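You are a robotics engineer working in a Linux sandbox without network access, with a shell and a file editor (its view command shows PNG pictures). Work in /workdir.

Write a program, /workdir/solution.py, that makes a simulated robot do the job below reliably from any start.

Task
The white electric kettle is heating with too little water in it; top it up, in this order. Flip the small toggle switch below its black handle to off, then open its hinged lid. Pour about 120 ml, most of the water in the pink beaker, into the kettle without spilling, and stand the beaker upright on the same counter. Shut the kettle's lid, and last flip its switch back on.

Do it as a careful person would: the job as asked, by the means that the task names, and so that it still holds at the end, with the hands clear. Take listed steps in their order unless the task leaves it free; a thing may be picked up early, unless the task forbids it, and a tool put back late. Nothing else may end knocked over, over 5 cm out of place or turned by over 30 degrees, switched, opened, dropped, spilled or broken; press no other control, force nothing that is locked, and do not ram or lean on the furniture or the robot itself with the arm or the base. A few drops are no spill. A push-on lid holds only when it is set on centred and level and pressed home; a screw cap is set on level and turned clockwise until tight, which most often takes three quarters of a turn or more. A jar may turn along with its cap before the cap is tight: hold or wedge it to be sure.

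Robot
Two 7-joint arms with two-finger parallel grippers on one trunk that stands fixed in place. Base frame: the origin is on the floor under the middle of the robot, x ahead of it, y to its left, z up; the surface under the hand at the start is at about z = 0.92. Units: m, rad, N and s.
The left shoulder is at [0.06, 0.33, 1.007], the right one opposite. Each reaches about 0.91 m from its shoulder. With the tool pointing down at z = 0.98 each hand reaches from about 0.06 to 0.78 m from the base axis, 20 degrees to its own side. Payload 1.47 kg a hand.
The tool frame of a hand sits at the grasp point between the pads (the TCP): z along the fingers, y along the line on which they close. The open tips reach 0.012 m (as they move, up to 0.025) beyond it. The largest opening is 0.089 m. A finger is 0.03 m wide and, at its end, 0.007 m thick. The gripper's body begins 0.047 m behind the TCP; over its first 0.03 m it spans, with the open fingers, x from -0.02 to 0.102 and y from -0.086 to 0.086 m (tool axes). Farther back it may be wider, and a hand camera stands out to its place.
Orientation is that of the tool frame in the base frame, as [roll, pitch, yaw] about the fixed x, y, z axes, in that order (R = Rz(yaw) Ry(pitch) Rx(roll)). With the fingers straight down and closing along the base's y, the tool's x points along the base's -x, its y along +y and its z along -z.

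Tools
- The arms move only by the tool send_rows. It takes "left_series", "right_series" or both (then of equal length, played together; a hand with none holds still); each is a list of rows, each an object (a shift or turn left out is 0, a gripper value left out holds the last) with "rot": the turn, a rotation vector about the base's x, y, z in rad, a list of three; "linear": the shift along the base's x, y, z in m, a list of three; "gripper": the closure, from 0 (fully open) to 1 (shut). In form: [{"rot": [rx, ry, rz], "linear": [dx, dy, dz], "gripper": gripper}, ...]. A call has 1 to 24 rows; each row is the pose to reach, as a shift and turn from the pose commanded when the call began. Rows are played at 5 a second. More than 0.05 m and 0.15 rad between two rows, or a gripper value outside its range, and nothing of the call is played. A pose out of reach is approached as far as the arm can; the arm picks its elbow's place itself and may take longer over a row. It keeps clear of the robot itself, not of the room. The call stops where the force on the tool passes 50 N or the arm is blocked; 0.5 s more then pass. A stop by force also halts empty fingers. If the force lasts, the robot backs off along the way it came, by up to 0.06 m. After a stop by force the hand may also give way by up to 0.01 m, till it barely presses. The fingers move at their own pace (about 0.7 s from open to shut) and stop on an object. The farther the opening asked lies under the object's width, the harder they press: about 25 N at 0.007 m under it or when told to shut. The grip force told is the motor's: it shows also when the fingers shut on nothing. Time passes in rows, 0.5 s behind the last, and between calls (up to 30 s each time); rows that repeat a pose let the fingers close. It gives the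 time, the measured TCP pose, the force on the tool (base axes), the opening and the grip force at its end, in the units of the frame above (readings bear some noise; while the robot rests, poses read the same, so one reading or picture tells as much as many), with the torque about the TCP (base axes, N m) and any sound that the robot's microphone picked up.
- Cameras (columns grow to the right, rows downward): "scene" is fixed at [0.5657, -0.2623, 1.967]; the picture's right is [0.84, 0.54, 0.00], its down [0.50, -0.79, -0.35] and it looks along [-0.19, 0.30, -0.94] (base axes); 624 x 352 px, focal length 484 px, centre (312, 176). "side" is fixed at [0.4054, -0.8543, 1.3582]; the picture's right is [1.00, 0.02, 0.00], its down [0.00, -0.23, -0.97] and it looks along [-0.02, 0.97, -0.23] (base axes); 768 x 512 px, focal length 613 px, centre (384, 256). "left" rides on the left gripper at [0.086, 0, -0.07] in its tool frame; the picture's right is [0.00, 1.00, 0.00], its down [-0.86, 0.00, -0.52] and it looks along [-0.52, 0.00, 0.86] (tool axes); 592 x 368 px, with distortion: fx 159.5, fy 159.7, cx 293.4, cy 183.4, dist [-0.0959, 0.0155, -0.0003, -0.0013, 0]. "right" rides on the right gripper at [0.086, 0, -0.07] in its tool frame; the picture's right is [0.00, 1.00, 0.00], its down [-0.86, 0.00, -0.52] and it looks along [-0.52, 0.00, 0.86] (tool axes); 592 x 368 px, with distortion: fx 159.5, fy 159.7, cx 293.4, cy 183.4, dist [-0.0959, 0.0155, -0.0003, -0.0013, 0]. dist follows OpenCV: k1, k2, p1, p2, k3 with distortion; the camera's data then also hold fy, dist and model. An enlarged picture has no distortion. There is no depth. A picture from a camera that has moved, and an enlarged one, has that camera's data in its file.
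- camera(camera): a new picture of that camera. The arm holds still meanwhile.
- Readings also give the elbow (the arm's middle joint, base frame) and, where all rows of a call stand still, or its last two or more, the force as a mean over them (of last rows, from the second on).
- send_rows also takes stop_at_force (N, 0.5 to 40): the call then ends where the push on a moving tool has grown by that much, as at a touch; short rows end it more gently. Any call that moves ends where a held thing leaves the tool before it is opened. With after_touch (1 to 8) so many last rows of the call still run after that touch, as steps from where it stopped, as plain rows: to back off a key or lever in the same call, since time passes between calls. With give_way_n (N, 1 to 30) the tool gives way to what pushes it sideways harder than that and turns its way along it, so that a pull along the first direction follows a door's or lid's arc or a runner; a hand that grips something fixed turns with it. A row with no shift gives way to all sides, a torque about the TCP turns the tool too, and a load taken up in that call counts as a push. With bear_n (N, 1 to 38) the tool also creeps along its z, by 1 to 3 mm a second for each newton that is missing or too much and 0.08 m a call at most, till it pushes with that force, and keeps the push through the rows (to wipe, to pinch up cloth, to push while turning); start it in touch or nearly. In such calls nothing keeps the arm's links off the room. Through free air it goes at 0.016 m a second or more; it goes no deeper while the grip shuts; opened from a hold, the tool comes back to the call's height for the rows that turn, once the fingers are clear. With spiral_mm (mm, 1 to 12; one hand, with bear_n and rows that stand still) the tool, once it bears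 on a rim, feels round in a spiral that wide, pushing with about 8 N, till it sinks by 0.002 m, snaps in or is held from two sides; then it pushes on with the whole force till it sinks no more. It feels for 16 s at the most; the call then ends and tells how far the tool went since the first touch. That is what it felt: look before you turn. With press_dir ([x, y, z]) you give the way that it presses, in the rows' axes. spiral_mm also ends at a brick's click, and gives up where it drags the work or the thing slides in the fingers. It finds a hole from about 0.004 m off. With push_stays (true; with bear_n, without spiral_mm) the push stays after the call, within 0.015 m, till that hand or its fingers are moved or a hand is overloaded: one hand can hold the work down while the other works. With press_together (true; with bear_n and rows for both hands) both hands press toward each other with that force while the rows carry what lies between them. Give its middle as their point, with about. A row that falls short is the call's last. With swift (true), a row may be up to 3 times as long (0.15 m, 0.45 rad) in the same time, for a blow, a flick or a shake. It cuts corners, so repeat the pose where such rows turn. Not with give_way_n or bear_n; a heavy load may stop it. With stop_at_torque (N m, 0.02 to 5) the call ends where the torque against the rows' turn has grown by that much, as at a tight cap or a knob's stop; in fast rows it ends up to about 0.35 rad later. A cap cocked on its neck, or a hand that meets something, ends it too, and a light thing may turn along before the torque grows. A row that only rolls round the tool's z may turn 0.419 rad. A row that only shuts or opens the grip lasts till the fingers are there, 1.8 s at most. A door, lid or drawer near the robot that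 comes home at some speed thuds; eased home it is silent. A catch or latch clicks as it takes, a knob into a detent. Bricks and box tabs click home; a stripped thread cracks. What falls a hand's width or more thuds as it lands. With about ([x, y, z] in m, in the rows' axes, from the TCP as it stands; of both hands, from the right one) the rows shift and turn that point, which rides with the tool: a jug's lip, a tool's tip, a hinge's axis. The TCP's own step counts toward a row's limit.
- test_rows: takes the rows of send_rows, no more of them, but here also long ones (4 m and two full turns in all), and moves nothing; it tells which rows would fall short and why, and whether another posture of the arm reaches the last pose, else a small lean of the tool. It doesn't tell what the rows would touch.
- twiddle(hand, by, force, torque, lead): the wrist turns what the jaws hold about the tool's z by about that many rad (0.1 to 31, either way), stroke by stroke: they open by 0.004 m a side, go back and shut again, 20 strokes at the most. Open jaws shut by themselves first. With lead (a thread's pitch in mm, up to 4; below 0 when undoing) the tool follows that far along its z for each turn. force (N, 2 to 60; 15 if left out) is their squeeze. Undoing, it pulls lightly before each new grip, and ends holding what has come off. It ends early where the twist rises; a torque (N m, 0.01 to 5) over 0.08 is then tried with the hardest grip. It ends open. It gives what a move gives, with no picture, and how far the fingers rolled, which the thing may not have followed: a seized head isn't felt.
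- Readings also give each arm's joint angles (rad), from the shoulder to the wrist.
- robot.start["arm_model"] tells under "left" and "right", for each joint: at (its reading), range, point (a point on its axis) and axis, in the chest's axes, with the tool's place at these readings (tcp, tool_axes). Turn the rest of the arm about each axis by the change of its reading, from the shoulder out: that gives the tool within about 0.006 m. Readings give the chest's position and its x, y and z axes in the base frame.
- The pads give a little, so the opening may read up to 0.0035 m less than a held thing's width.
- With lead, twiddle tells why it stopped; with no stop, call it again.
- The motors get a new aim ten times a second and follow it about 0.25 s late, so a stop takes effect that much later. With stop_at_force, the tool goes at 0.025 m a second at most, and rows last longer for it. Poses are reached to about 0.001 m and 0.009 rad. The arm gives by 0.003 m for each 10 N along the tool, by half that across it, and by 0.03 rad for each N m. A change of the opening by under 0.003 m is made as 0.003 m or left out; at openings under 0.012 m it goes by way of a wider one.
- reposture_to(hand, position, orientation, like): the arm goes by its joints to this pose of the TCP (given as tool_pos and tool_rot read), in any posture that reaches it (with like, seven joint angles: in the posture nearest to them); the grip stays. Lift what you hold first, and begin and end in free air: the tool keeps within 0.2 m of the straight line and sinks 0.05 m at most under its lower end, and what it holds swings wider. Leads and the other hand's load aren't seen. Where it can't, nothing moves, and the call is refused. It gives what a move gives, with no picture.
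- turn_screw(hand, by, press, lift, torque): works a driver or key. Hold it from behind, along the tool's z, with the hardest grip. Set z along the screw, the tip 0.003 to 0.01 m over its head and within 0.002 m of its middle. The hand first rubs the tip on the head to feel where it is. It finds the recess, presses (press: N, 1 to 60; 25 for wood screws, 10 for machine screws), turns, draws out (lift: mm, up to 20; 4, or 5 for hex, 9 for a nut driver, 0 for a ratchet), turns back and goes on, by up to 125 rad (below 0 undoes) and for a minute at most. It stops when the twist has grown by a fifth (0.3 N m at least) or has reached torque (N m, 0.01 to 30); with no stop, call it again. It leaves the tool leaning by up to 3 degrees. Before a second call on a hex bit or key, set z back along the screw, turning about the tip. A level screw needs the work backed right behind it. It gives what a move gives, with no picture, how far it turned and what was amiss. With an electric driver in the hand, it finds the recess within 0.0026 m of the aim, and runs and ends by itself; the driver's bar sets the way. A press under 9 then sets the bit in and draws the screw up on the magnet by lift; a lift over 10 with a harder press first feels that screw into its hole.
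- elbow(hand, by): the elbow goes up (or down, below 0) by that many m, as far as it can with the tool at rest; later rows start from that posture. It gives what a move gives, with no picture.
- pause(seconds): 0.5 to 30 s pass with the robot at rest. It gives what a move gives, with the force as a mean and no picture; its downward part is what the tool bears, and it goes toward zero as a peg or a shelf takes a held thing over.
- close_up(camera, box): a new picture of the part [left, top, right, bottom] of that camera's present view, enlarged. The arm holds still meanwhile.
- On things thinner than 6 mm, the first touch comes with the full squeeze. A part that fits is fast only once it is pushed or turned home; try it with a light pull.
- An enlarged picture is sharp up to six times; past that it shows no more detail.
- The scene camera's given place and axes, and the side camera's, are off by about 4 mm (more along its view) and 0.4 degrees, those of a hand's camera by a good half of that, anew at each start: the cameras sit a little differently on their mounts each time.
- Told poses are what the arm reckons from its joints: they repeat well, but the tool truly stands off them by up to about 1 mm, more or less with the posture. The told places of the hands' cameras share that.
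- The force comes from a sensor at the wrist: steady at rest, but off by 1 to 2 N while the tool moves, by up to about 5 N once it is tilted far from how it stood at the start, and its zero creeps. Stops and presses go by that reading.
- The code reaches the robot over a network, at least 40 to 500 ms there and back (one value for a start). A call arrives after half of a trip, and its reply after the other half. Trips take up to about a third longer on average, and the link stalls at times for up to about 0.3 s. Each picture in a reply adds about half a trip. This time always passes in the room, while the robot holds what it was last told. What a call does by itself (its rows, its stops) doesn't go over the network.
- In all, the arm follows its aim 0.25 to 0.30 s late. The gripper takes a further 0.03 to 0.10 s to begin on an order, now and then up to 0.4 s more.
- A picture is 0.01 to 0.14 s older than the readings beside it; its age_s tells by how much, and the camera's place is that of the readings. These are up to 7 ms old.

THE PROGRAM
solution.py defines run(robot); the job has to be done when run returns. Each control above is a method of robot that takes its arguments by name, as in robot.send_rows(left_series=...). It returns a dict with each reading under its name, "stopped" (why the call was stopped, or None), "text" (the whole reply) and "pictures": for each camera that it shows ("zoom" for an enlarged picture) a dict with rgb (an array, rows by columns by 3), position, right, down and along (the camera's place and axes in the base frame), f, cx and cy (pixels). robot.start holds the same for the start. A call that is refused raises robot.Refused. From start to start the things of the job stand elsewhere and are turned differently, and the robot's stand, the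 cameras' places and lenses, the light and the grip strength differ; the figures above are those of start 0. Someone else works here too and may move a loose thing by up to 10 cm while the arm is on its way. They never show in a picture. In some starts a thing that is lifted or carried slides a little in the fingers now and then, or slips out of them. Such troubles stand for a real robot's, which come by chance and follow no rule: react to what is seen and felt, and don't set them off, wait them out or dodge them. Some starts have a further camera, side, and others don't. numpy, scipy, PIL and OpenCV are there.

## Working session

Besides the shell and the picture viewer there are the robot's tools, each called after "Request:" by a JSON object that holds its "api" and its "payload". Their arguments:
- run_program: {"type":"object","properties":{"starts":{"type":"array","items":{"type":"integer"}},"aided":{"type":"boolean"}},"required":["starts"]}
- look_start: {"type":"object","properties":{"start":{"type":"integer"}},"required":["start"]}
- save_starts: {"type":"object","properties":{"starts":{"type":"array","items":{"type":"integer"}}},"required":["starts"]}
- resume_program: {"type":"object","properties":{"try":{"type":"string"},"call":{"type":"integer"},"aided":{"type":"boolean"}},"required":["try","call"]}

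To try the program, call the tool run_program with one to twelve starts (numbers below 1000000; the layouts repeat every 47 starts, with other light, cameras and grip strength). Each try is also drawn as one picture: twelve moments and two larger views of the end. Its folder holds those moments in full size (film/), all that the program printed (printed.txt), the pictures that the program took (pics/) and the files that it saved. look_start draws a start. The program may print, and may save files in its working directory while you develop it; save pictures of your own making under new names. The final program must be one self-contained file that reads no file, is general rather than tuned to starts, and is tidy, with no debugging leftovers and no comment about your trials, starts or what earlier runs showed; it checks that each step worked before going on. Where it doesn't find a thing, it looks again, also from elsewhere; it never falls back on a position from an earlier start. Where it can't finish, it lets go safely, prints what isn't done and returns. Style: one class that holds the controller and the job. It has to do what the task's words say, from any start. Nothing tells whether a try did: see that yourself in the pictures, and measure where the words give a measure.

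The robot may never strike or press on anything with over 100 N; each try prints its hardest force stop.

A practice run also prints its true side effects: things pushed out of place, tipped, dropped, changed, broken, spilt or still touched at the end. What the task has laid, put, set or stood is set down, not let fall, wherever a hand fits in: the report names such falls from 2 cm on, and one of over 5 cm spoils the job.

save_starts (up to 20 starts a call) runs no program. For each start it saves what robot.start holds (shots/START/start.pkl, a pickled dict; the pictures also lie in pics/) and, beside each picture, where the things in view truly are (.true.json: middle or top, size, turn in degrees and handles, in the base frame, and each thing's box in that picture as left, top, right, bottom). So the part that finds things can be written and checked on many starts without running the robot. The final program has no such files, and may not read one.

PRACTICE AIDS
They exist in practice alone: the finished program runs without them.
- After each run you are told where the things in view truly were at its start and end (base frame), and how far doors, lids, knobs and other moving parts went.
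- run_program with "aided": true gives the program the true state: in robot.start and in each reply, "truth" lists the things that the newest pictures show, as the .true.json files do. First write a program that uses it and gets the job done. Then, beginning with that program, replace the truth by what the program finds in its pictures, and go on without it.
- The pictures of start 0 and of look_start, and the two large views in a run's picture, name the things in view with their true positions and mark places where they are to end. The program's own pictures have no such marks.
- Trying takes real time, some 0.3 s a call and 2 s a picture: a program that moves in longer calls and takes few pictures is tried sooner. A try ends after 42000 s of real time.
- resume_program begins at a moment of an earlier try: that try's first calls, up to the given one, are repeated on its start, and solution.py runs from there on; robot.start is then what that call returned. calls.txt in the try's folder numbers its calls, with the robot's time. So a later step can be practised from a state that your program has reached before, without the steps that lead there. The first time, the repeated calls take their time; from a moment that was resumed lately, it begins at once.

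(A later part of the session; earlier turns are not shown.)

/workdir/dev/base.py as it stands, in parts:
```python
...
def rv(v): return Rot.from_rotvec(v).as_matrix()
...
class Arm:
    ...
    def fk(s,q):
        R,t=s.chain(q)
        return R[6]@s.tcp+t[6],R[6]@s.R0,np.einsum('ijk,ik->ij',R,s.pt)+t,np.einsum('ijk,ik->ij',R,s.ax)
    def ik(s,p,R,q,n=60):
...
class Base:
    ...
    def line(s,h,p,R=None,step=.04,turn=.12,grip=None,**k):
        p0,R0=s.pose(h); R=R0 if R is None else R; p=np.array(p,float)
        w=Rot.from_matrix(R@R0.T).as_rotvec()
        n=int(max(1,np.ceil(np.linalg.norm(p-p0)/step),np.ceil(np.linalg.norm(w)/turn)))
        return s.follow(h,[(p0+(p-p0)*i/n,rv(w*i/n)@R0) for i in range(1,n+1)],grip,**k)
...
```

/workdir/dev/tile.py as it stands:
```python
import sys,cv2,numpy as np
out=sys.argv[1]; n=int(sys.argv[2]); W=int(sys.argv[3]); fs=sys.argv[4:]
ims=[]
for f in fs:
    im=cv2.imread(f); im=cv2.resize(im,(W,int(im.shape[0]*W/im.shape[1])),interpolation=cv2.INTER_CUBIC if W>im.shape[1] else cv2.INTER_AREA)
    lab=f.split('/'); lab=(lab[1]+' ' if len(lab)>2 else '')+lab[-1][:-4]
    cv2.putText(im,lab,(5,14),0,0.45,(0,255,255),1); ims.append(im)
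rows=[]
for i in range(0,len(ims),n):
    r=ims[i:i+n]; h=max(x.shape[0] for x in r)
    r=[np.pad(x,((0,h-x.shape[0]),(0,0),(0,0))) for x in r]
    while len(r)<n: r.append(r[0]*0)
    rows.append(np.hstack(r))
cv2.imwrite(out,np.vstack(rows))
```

Request:
{"api": "run_program", "payload": {"starts": [0], "aided": true}}

```text
start 0: the program ran to its end; ended at 52 s after 49 calls; force stops 0; side effects: none; picture: runs/007_start0/film.png
truly, at the start (base frame, m): electric kettle switch middle [0.564, 0.013, 0.949], turned to 14.0 degrees (shut 0.0, open 14.0); electric kettle lid middle [0.661, 0.065, 1.135], turned to -0.0 degrees (shut 0.0, open 82.0); pink plastic beaker middle [0.362, -0.225, 0.968], turned -80.0 degrees; electric kettle middle [0.66, 0.037, 1.034], turned -90.0 degrees; street counter top [0.4, 0.2, 0.92], turned 90.0 degrees; bread roll middle [0.396, 0.168, 0.944]; bread roll middle [0.401, 0.095, 0.944]; enamel plate middle [0.4, 0.13, 0.929], turned 90.0 degrees
truly, at the end (base frame, m): electric kettle switch middle [0.565, 0.019, 0.958], turned to 0.0 degrees (shut 0.0, open 14.0); electric kettle lid middle [0.662, 0.015, 1.192], turned to 81.9 degrees (shut 0.0, open 82.0); pink plastic beaker middle [0.362, -0.225, 0.968], turned -80.0 degrees; electric kettle middle [0.663, 0.037, 1.034], turned -93.0 degrees; street counter top [0.4, 0.2, 0.92], turned 90.0 degrees; coffee maker tank middle [0.67, -0.245, 1.036], turned -90.0 degrees; kettle base plug middle [0.881, -0.08, 1.08], turned -90.0 degrees; kettle base middle [0.66, 0.068, 0.931], turned -90.0 degrees; kettle base cord middle [0.834, -0.028, 0.948]; mesh coffee filter middle [0.67, -0.4, 1.112], turned -150.0 degrees; bread roll middle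 [0.401, 0.095, 0.944]; drip coffee maker middle [0.675, -0.33, 1.08], turned -90.0 degrees; enamel plate middle [0.4, 0.13, 0.929], turned 90.0 degrees; glass coffee jug middle [0.649, -0.412, 1.022], turned -150.0 degrees; bread roll middle [0.396, 0.168, 0.944]; slice of bread middle [0.365, 0.419, 0.927]
truly, parts that move: electric kettle switch turns from 0 (shut) to 14 (open) degrees: 14 at the start, -0 to 14 on the way, 0 at the end; electric kettle lid turns from 0 (shut) to 82 (open) degrees: -0 at the start, -0 to 81.9 on the way, 81.9 at the end; sandwich press switch turns from -7 (shut) to 7 (open) degrees: -7 at the start, -7 to -7 on the way, -7 at the end; third street counter drawer slides from 0 (shut) to 370 (open) mm: 0 at the start, 0 to 0 on the way, 0 at the end; fourth street counter drawer slides from 0 (shut) to 370 (open) mm: 0 at the start, 0 to 0 on the way, 0 at the end; coffee maker switch turns from 0 (shut) to 44 (open) degrees: -0 at the start, -0 to -0 on the way, -0 at the end; lowest louvre of the street window turns from 0 (shut) to 70 (open) degrees: 35 at the start, 35 to 35 on the way, 35 at the end; sandwich press lid turns from 0 (shut) to 100 (open) degrees: -0 at the start, -0 to -0 on the way, -0 at the end
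11.8] T [0.08, 0.07, 0.02] w 0.0236 g 23.2 q [-1.46, -0.88, 1.56, 1.53, 1.31, 0.66, -0.35] stop None
30 12 0.1 t 33.7 p [0.6545, 0.0719, 1.1812] F [-0.2, 0.0, -13.1] T [-0.01, 0.14, 0.02] w 0.0236 g 22.9 q [-1.45, -0.85, 1.57, 1.56, 1.37, 0.63, -0.37] stop None
31 18 0.2 t 34.5 p [0.6546, 0.0656, 1.1867] F [0.1, 0.6, -15.1] T [-0.14, 0.08, -0.03] w 0.0236 g 23.0 q [-1.44, -0.8, 1.6, 1.59, 1.45, 0.59, -0.42] stop None
32 25 1.1 t 35.4 p [0.6539, 0.0596, 1.1957] F [-0.3, 1.2, -12.4] T [0.27, 0.03, 0.0] w 0.0229 g 22.2 q [-1.42, -0.75, 1.61, 1.63, 1.59, 0.55, -0.49] stop None
33 32 32.7 t 36.2 p [0.654, 0.0476, 1.209] F [1.0, -0.2, 2.6] T [-0.16, -0.1, 0.12] w 0.0236 g 23.1 q [-1.4, -0.69, 1.61, 1.66, 1.72, 0.51, -0.57] stop None
34 39 38.5 t 37.0 p [0.6536, 0.0402, 1.212] F [0.6, 0.4, 2.4] T [-0.09, -0.17, 0.0] w 0.0236 g 23.0 q [-1.39, -0.63, 1.63, 1.69, 1.87, 0.49, -0.67] stop None
35 46 44.8 t 37.9 p [0.6531, 0.0317, 1.2146] F [-3.7, -0.3, 2.1] T [-0.16, -0.07, 0.04] w 0.0236 g 23.3 q [-1.37, -0.59, 1.63, 1.72, 2.05, 0.5, -0.78] stop None
36 53 51.6 t 39.0 p [0.6527, 0.0227, 1.2166] F [-3.0, 0.0, 0.0] T [-0.07, -0.05, 0.13] w 0.0236 g 23.5 q [-1.36, -0.56, 1.61, 1.76, 2.22, 0.54, -0.87] stop None
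37 60 58.0 t 39.8 p [0.6534, 0.0133, 1.2172] F [-2.5, -0.1, 0.1] T [-0.07, -0.18, 0.16] w 0.0236 g 22.8 q [-1.34, -0.54, 1.59, 1.81, 2.38, 0.6, -0.95] stop None
38 67 64.6 t 40.7 p [0.6537, 0.0033, 1.2173] F [-2.4, 0.0, 0.1] T [-0.08, -0.18, 0.17] w 0.0236 g 23.5 q [-1.34, -0.52, 1.58, 1.86, 2.51, 0.66, -0.99] stop None
39 74 71.2 t 41.6 p [0.6536, -0.0064, 1.2159] F [-2.4, -0.4, 0.2] T [-0.1, -0.16, 0.16] w 0.0236 g 22.8 q [-1.33, -0.49, 1.57, 1.91, 2.64, 0.73, -1.05] stop None
40 78 74.9 t 42.4 p [0.6538, -0.0127, 1.2148] F [-2.0, 0.3, -1.1] T [-0.06, -0.22, 0.14] w 0.0236 g 23.4 q [-1.33, -0.47, 1.58, 1.94, 2.7, 0.78, -1.06] stop None
41 80 76.7 t 43.2 p [0.6535, -0.0151, 1.2136] F [-2.1, 0.1, -1.7] T [-0.08, -0.16, 0.12] w 0.0236 g 23.5 q [-1.33, -0.47, 1.58, 1.95, 2.74, 0.8, -1.07] stop None
42 82 77.9 t 44.1 p [0.6544, -0.0188, 1.2125] F [-1.6, -0.6, -2.1] T [-0.14, -0.18, 0.08] w 0.0236 g 22.7 q [-1.34, -0.46, 1.58, 1.96, 2.77, 0.82, -1.07] stop None
43 81.9 t 46.5 p [0.6546, -0.0183, 1.2116] F [0.2, 0.0, 0.1] T [-0.01, 0.02, 0.02] w 0.0445 g 0.0 q [-1.34, -0.46, 1.59, 1.96, 2.77, 0.82, -1.07] stop None
49 81.9 t 51.4 p [0.5931, -0.0667, 1.1952] F [0.4, 0.1, 0.0] T [0.0, -0.01, 0.03] w 0.0445 g 0.1 q [-0.89, -0.52, 1.13, 2.28, 2.74, 0.93, -1.05] stop None
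```

```bash
cd /workdir; head -21 runs/007_start0/printed.txt | sed 's/ q \[.*\] stop/ stop/'; python3 dev/tile.py dev/m.png 3 620 $(ls runs/007_start0/pics/*zoom.png)
```

```text
4  t 7.8 p [0.5545, 0.0078, 0.9563] F [0.2, 0.0, 0.1] T [-0.01, 0.03, 0.02] w 0.0448 g 0.1 stop None
5 grip t 9.5 p [0.5545, 0.0076, 0.9565] F [0.5, -0.4, 0.1] T [-0.06, -0.03, 0.16] w 0.0259 g 24.7 stop None
6 2 12.8 t 10.3 p [0.5543, 0.0073, 0.9576] F [0.7, 0.4, -1.5] T [0.04, -0.04, -0.22] w 0.0259 g 24.9 stop None
7 4 10.7 t 11.1 p [0.5545, 0.0074, 0.9595] F [-0.8, 0.1, -2.5] T [-0.09, -0.03, -0.3] w 0.0259 g 24.4 stop None
8 6 8.9 t 11.9 p [0.5546, 0.0075, 0.961] F [0.0, 0.2, -1.9] T [-0.07, 0.01, 0.13] w 0.0259 g 24.8 stop None
9 8 6.7 t 12.8 p [0.5547, 0.0077, 0.9632] F [-0.5, 0.1, -1.4] T [0.01, 0.08, -0.2] w 0.0259 g 25.3 stop None
10 10 4.7 t 13.6 p [0.5549, 0.0075, 0.9647] F [-0.1, 0.0, -0.8] T [-0.08, 0.05, -0.1] w 0.0259 g 24.7 stop None
11 12 2.0 t 14.4 p [0.5552, 0.0078, 0.9669] F [-0.3, 0.5, 0.7] T [0.01, 0.11, 0.02] w 0.0259 g 25.0 stop None
12 14 -0.0 t 15.3 p [0.5552, 0.0079, 0.9684] F [-0.4, 0.2, 0.8] T [0.07, -0.08, -0.21] w 0.0259 g 25.0 stop None
13 16 -0.0 t 16.1 p [0.5556, 0.0081, 0.969] F [0.7, 0.2, -1.6] T [0.04, -0.05, -0.16] w 0.0259 g 25.2 stop None
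14 0.0 t 17.3 p [0.5558, 0.0084, 0.9698] F [0.0, 0.1, -0.2] T [-0.01, -0.01, 0.0] w 0.0445 g 0.0 stop None
22  t 25.4 p [0.6539, 0.0792, 1.1707] F [0.3, 0.2, 0.0] T [-0.01, 0.03, 0.0] w 0.0445 g 0.1 stop None
23 grip t 27.8 p [0.654, 0.0788, 1.171] F [0.0, -0.1, 0.0] T [0.01, 0.01, 0.01] w 0.0236 g 23.0 stop None
25 1 0.1 t 29.6 p [0.6539, 0.0787, 1.1708] F [-0.7, -0.6, -2.1] T [-0.18, -0.04, 0.0] w 0.0236 g 22.7 stop None
26 2 0.1 t 30.4 p [0.6545, 0.078, 1.1712] F [-1.3, 0.1, -4.8] T [-0.16, 0.06, -0.07] w 0.0236 g 22.4 stop None
27 3 0.1 t 31.2 p [0.6545, 0.0774, 1.1717] F [-0.3, -1.0, -7.5] T [-0.16, 0.01, -0.04] w 0.0236 g 22.5 stop None
28 5 0.2 t 32.1 p [0.6547, 0.0761, 1.1735] F [0.4, -0.9, -12.3] T [-0.09, 0.05, 0.0] w 0.0236 g 22.6 stop None
29 8 0.1 t 32.9 p [0.6546, 0.0744, 1.1772] F [0.2, 0.3, -11.8] T [0.08, 0.07, 0.02] w 0.0236 g 23.2 stop None
30 12 0.1 t 33.7 p [0.6545, 0.0719, 1.1812] F [-0.2, 0.0, -13.1] T [-0.01, 0.14, 0.02] w 0.0236 g 22.9 stop None
31 18 0.2 t 34.5 p [0.6546, 0.0656, 1.1867] F [0.1, 0.6, -15.1] T [-0.14, 0.08, -0.03] w 0.0236 g 23.0 stop None
32 25 1.1 t 35.4 p [0.6539, 0.0596, 1.1957] F [-0.3, 1.2, -12.4] T [0.27, 0.03, 0.0] w 0.0229 g 22.2 stop None
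```

View /workdir/dev/m.png

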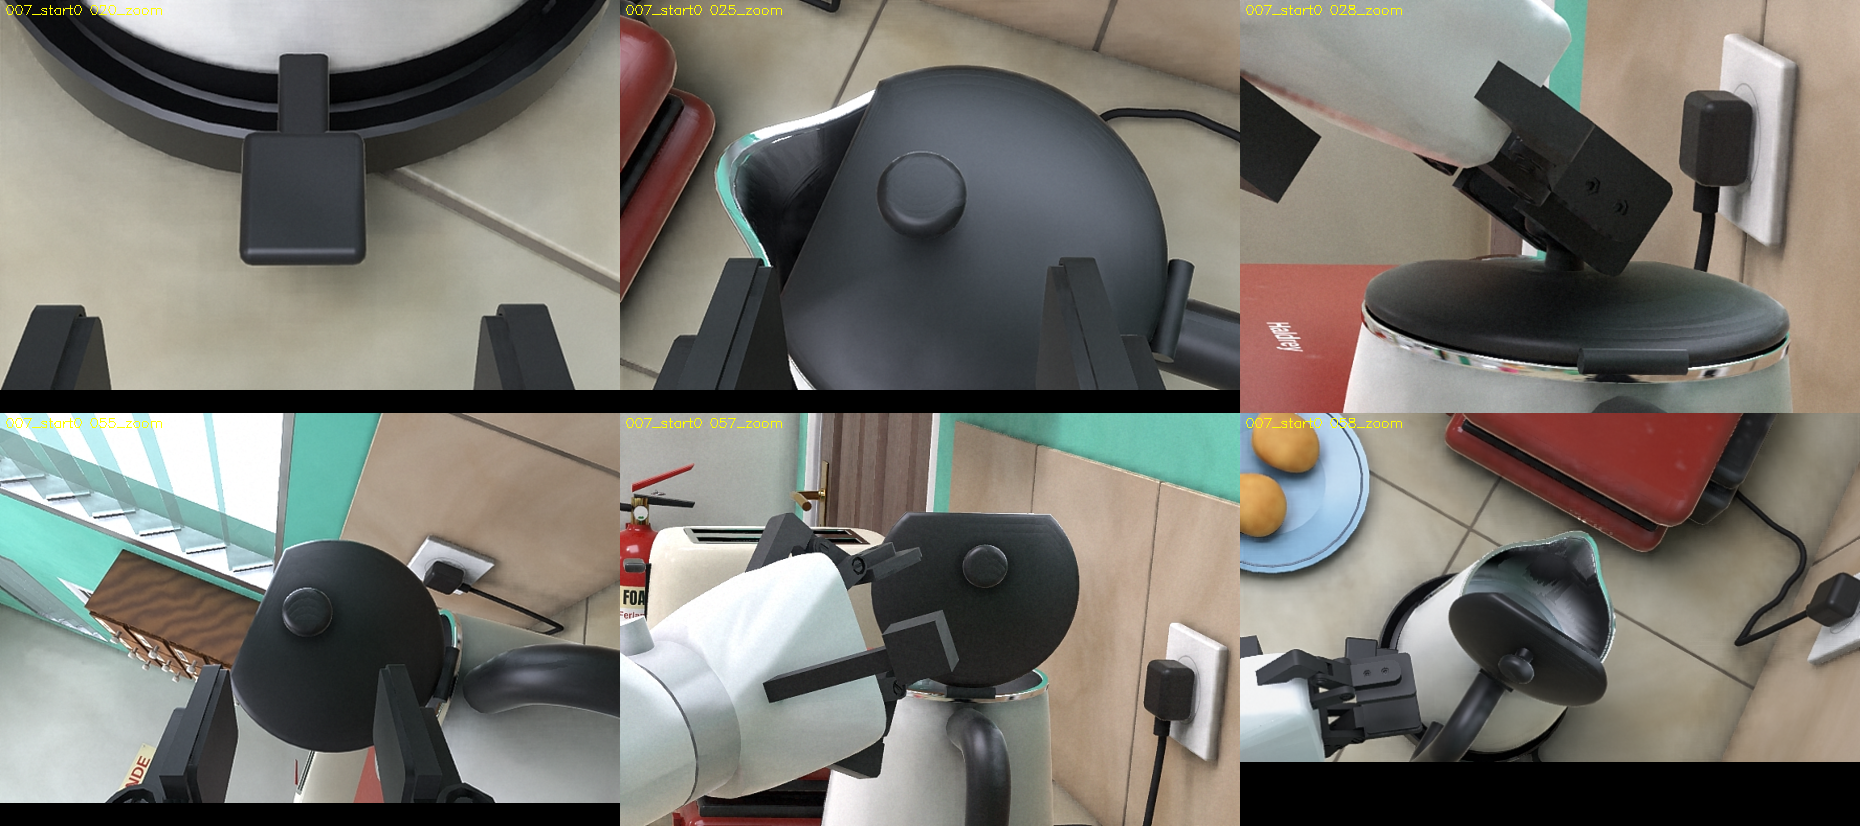

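```bash
cd /workdir; ls runs/007_start0/film; sed -n 20,36p runs/007_start0/calls.txt | cut -c1-150
```

```text
00_0s.png
01_6s.png
02_12s.png
03_17s.png
04_23s.png
05_30s.png
06_30s.png
07_35s.png
08_41s.png
09_47s.png
10_52s.png
11_52s.png
20 23.1 s camera
21 23.3 s close_up
22 25.4 s send_rows
23 27.8 s send_rows
24 27.9 s close_up
25 29.6 s send_rows
26 30.4 s send_rows
27 31.2 s send_rows
28 32.1 s send_rows
29 32.9 s send_rows
30 33.7 s send_rows
31 34.5 s send_rows
32 35.4 s send_rows
33 36.2 s send_rows
34 37.0 s send_rows
35 37.9 s send_rows
36 39.0 s send_rows
```

View /workdir/runs/007_start0/film.png

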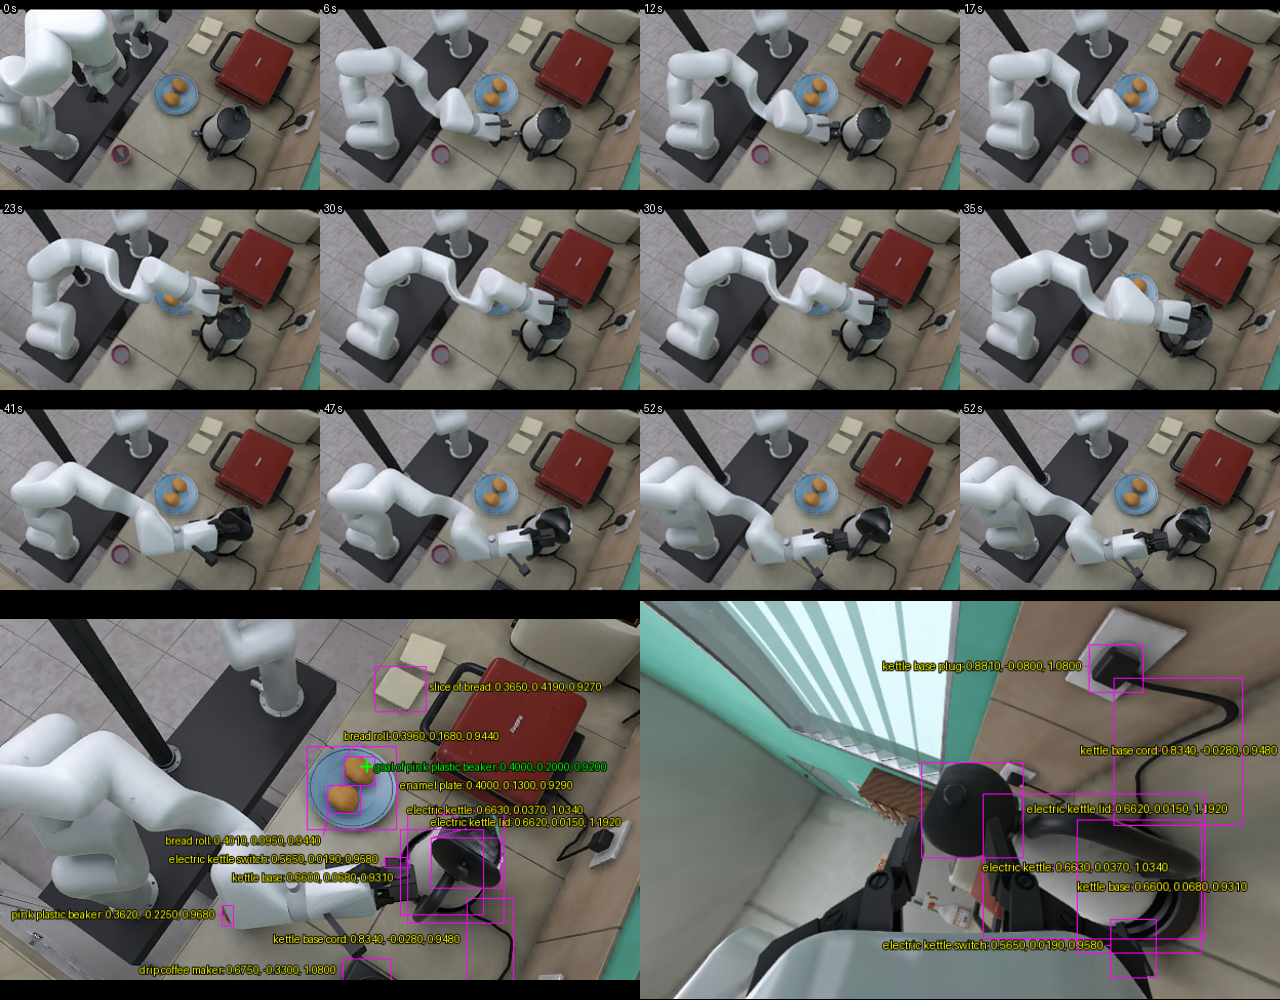

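```bash
cd /workdir; cat > dev/ortho.py <<'E'
import json,cv2,numpy as np
def load(f):
    c={k:(np.array(v) if isinstance(v,list) else v) for k,v in json.load(open(f[:-4]+'.json')).items()}; c['rgb']=cv2.imread(f)[:,:,::-1].copy(); return c
def proj(c,P):
    d=np.asarray(P)-c['position']; z=d@c['along']; x,y=(d@c['right'])/z,(d@c['down'])/z
    if 'dist' in c:
        k=c['dist']; r2=x*x+y*y; g=1+k[0]*r2+k[1]*r2*r2
        x,y=x*g+2*k[2]*x*y+k[3]*(r2+2*x*x),y*g+k[2]*(r2+2*y*y)+2*k[3]*x*y
    return np.stack([c['cx']+c['f']*x,c['cy']+c.get('fy',c['f'])*y],-1)
def ortho(c,o,e1,e2,half,N=600,tick=.01,gam=.6):
    a=np.linspace(-half,half,N); P=np.array(o)+a[None,:,None]*np.array(e1)+a[:,None,None]*np.array(e2)
    u=proj(c,P).astype(np.float32)-.5
    im=cv2.remap(c['rgb'][:,:,::-1],u[...,0],u[...,1],cv2.INTER_LINEAR); im=(255*(im/255.)**gam).astype(np.uint8); ov=im.copy()
    for t in np.arange(-round(half/tick),round(half/tick)+1)*tick:
        i=int(round((t+half)/(2*half)*(N-1))); col=(0,0,255) if abs(t)<1e-9 else (0,200,0)
        cv2.line(ov,(i,0),(i,N),col,1); cv2.line(ov,(0,i),(N,i),col,1)
        cv2.putText(im,f'{t*1000:.0f}',(i+1,10),0,.33,(0,255,255),1); cv2.putText(im,f'{t*1000:.0f}',(0,i-1),0,.33,(0,255,255),1)
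    return cv2.addWeighted(im,.75,ov,.25,0)
E
python3 - <<'E'
import sys; sys.path.insert(0,'dev')
from ortho import *
a=ortho(load('runs/004_start0/pics/003_zoom.png'),[.66,.068,1.134],[0,1,0],[1,0,0],.09)
b=ortho(load('runs/007_start0/pics/025_zoom.png'),[.66,.068,1.134],[0,1,0],[1,0,0],.09)
c=ortho(load('runs/004_start0/pics/005_zoom.png'),[.66,.068,1.04],[.96,-.27,0],[0,0,-1],.14,tick=.02)
d=ortho(load('runs/005_start0/pics/008_zoom.png'),[.597,.032,.961],[.5,-.866,0],[-.866*.97,-.5*.97,-.242],.06)
e=ortho(load('runs/004_start0/pics/008_zoom.png'),[.362,-.225,.97],[1,.07,0],[0,0,-1],.07)
f=ortho(load('runs/004_start0/pics/007_zoom.png'),[.66,.081,1.15],[.96,-.27,0],[0,0,-1],.04,tick=.005)
cv2.imwrite('dev/m.png',np.vstack([np.hstack([a,b,c]),np.hstack([d,e,f])]))
E
```

```text
(no output)
```

View /workdir/dev/m.png

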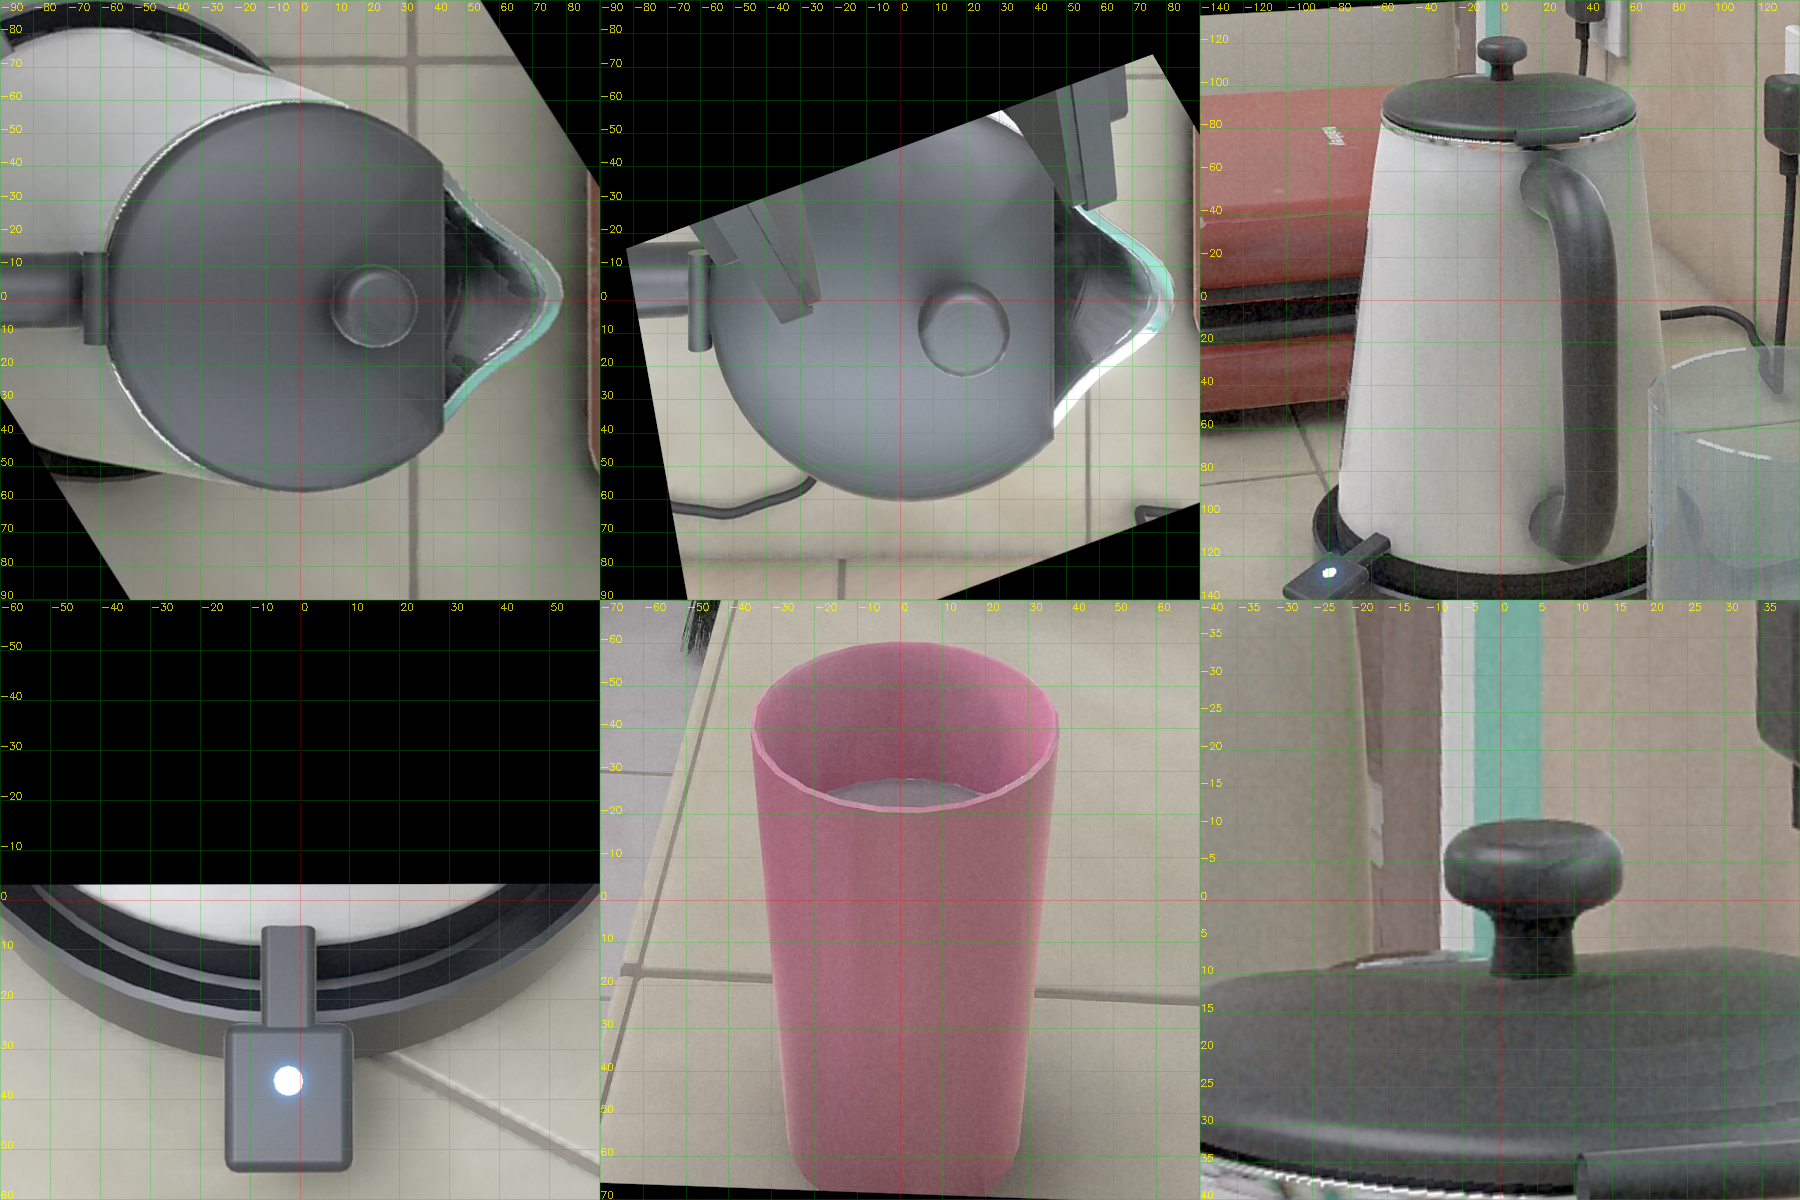

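```bash
cd /workdir; cat > dev/body.py <<'E'
import numpy as np
def hand_balls(width):
    """Balls (x, y, z, radius) in the tool frame that cover the gripper at this opening."""
    shut=1-width/.089; tip=.012+.013*np.sqrt(max(shut,0)); w=width/2
    B=[]
    for s in(-1,1):
        for x in(-.011,0,.011):
            B+=[(x,s*(w+.0035),tip-.004,.004),(x,s*(w+.006),tip-.014,.006),(x,s*(w+.006),tip-.028,.006)]
        B+=[(0,s*(w+.009),tip-.046,.013),(0,s*(.077-.034*shut),-.064+.027*shut,.011),(0,s*(.064-.030*shut),-.048+.015*shut,.011)]
        B+=[(0,s*.031,-.068,.023),(0,s*.026,-.098,.030),(0,s*.019,-.128,.036),(-.038,s*.010,-.097,.017),(-.038,s*.010,-.114,.017)]
    B+=[(0,0,-.068,.023),(.092,0,-.080,.019),(.062,0,-.098,.012),(0,0,-.165,.042),(0,0,-.205,.043),(0,0,-.25,.047)]
    return np.array(B)
def arm_balls(arm,q,side):
    p,R,P,A=arm.fk(q)
    sh,el,wr=P[1],P[3],P[5]
    fore=A[4]*np.sign((wr-el)@A[4]); out=A[5]*side
    B=[(*(sh+(el-sh)*t),.075) for t in(.35,.7)]+[(*el,.08)]
    B+=[(*(wr-fore*t),r) for t,r in((.31,.06),(.25,.055),(.19,.05))]
    B+=[(*(wr-fore*.13+out*.03),.042),(*(wr-fore*.07+out*.058),.035),(*(wr+out*.055),.045),(*wr,.047),(*((wr+p-R[:,2]*.247)/2),.047)]
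    return np.array(B)
E
python3 - <<'E'
import sys,pickle; sys.path.insert(0,'dev')
from ortho import *; from base import *; from body import *
d=pickle.load(open('shots/0/start.pkl','rb'))
A={h:Arm(d['arm_model'][h],np.array(d['chest position'])) for h in('left','right')}
Q={'right':[-0.794,-0.853,1.354,2.358,1.841,0.501,-1.171],'left':[0.586,-0.614,-0.218,1.508,-0.157,2.229,-2.831]}
print(A['right'].fk(Q['right'])[0],A['left'].fk(Q['left'])[0])
q=np.array([-0.75,-0.887,1.026,2.171,1.335,0.744,-0.771]); p,R,_,_=A['right'].fk(q)
for i in range(1,16): q=A['right'].ik(p-[0,0,.01*i],R,q)
print(q.round(2))
q=np.array([-1.46,-0.88,1.56,1.53,1.31,0.66,-0.35]); p,R,_,_=A['right'].fk(q); hp=np.array([.66,.006,1.135])
for a in range(2,75,2): W=rv([np.radians(a),0,0]); q=A['right'].ik(hp+W@(p-hp),W@R,q)
print(q.round(2),'true [-1.34, -0.46, 1.58, 1.96, 2.77, 0.82, -1.07]')
ims=[]
for f,Q in (('runs/005_start0/pics/011_side.png',Q),('runs/005_start0/pics/012_scene.png',Q),('shots/0/pics/000_side.png',{h:d[h+'_joint angles'] for h in A}),('shots/0/pics/000_scene.png',{h:d[h+'_joint angles'] for h in A})):
    c=load(f); im=cv2.resize(c['rgb'][:,:,::-1],None,fx=900/c['rgb'].shape[1],fy=900/c['rgb'].shape[1]); k=900/c['rgb'].shape[1]
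    for h in A:
        p,R,_,_=A[h].fk(Q[h]); H=hand_balls(.089)
        B=np.vstack([arm_balls(A[h],Q[h],1),np.c_[H[:,:3]@R.T+p,H[:,3]]])
        for b in B:
            u=proj(c,b[:3])*k; cv2.circle(im,tuple(u.round().astype(int)),int(k*b[3]*c['f']/((b[:3]-c['position'])@c['along'])),(0,0,255) if h=='right' else (255,0,0),1)
    ims.append(np.pad(im,((0,600-im.shape[0]),(0,0),(0,0))))
cv2.imwrite('dev/m.png',np.vstack([np.hstack(ims[:2]),np.hstack(ims[2:])]))
E
```

```text
[ 0.50680642 -0.02029839  1.01493708] [0.24988712 0.32966718 1.29962341]
[-0.8  -0.85  1.36  2.36  1.84  0.5  -1.17]
[-1.33 -0.44  1.59  1.96  2.76  0.81 -1.08] true [-1.34, -0.46, 1.58, 1.96, 2.77, 0.82, -1.07]
```

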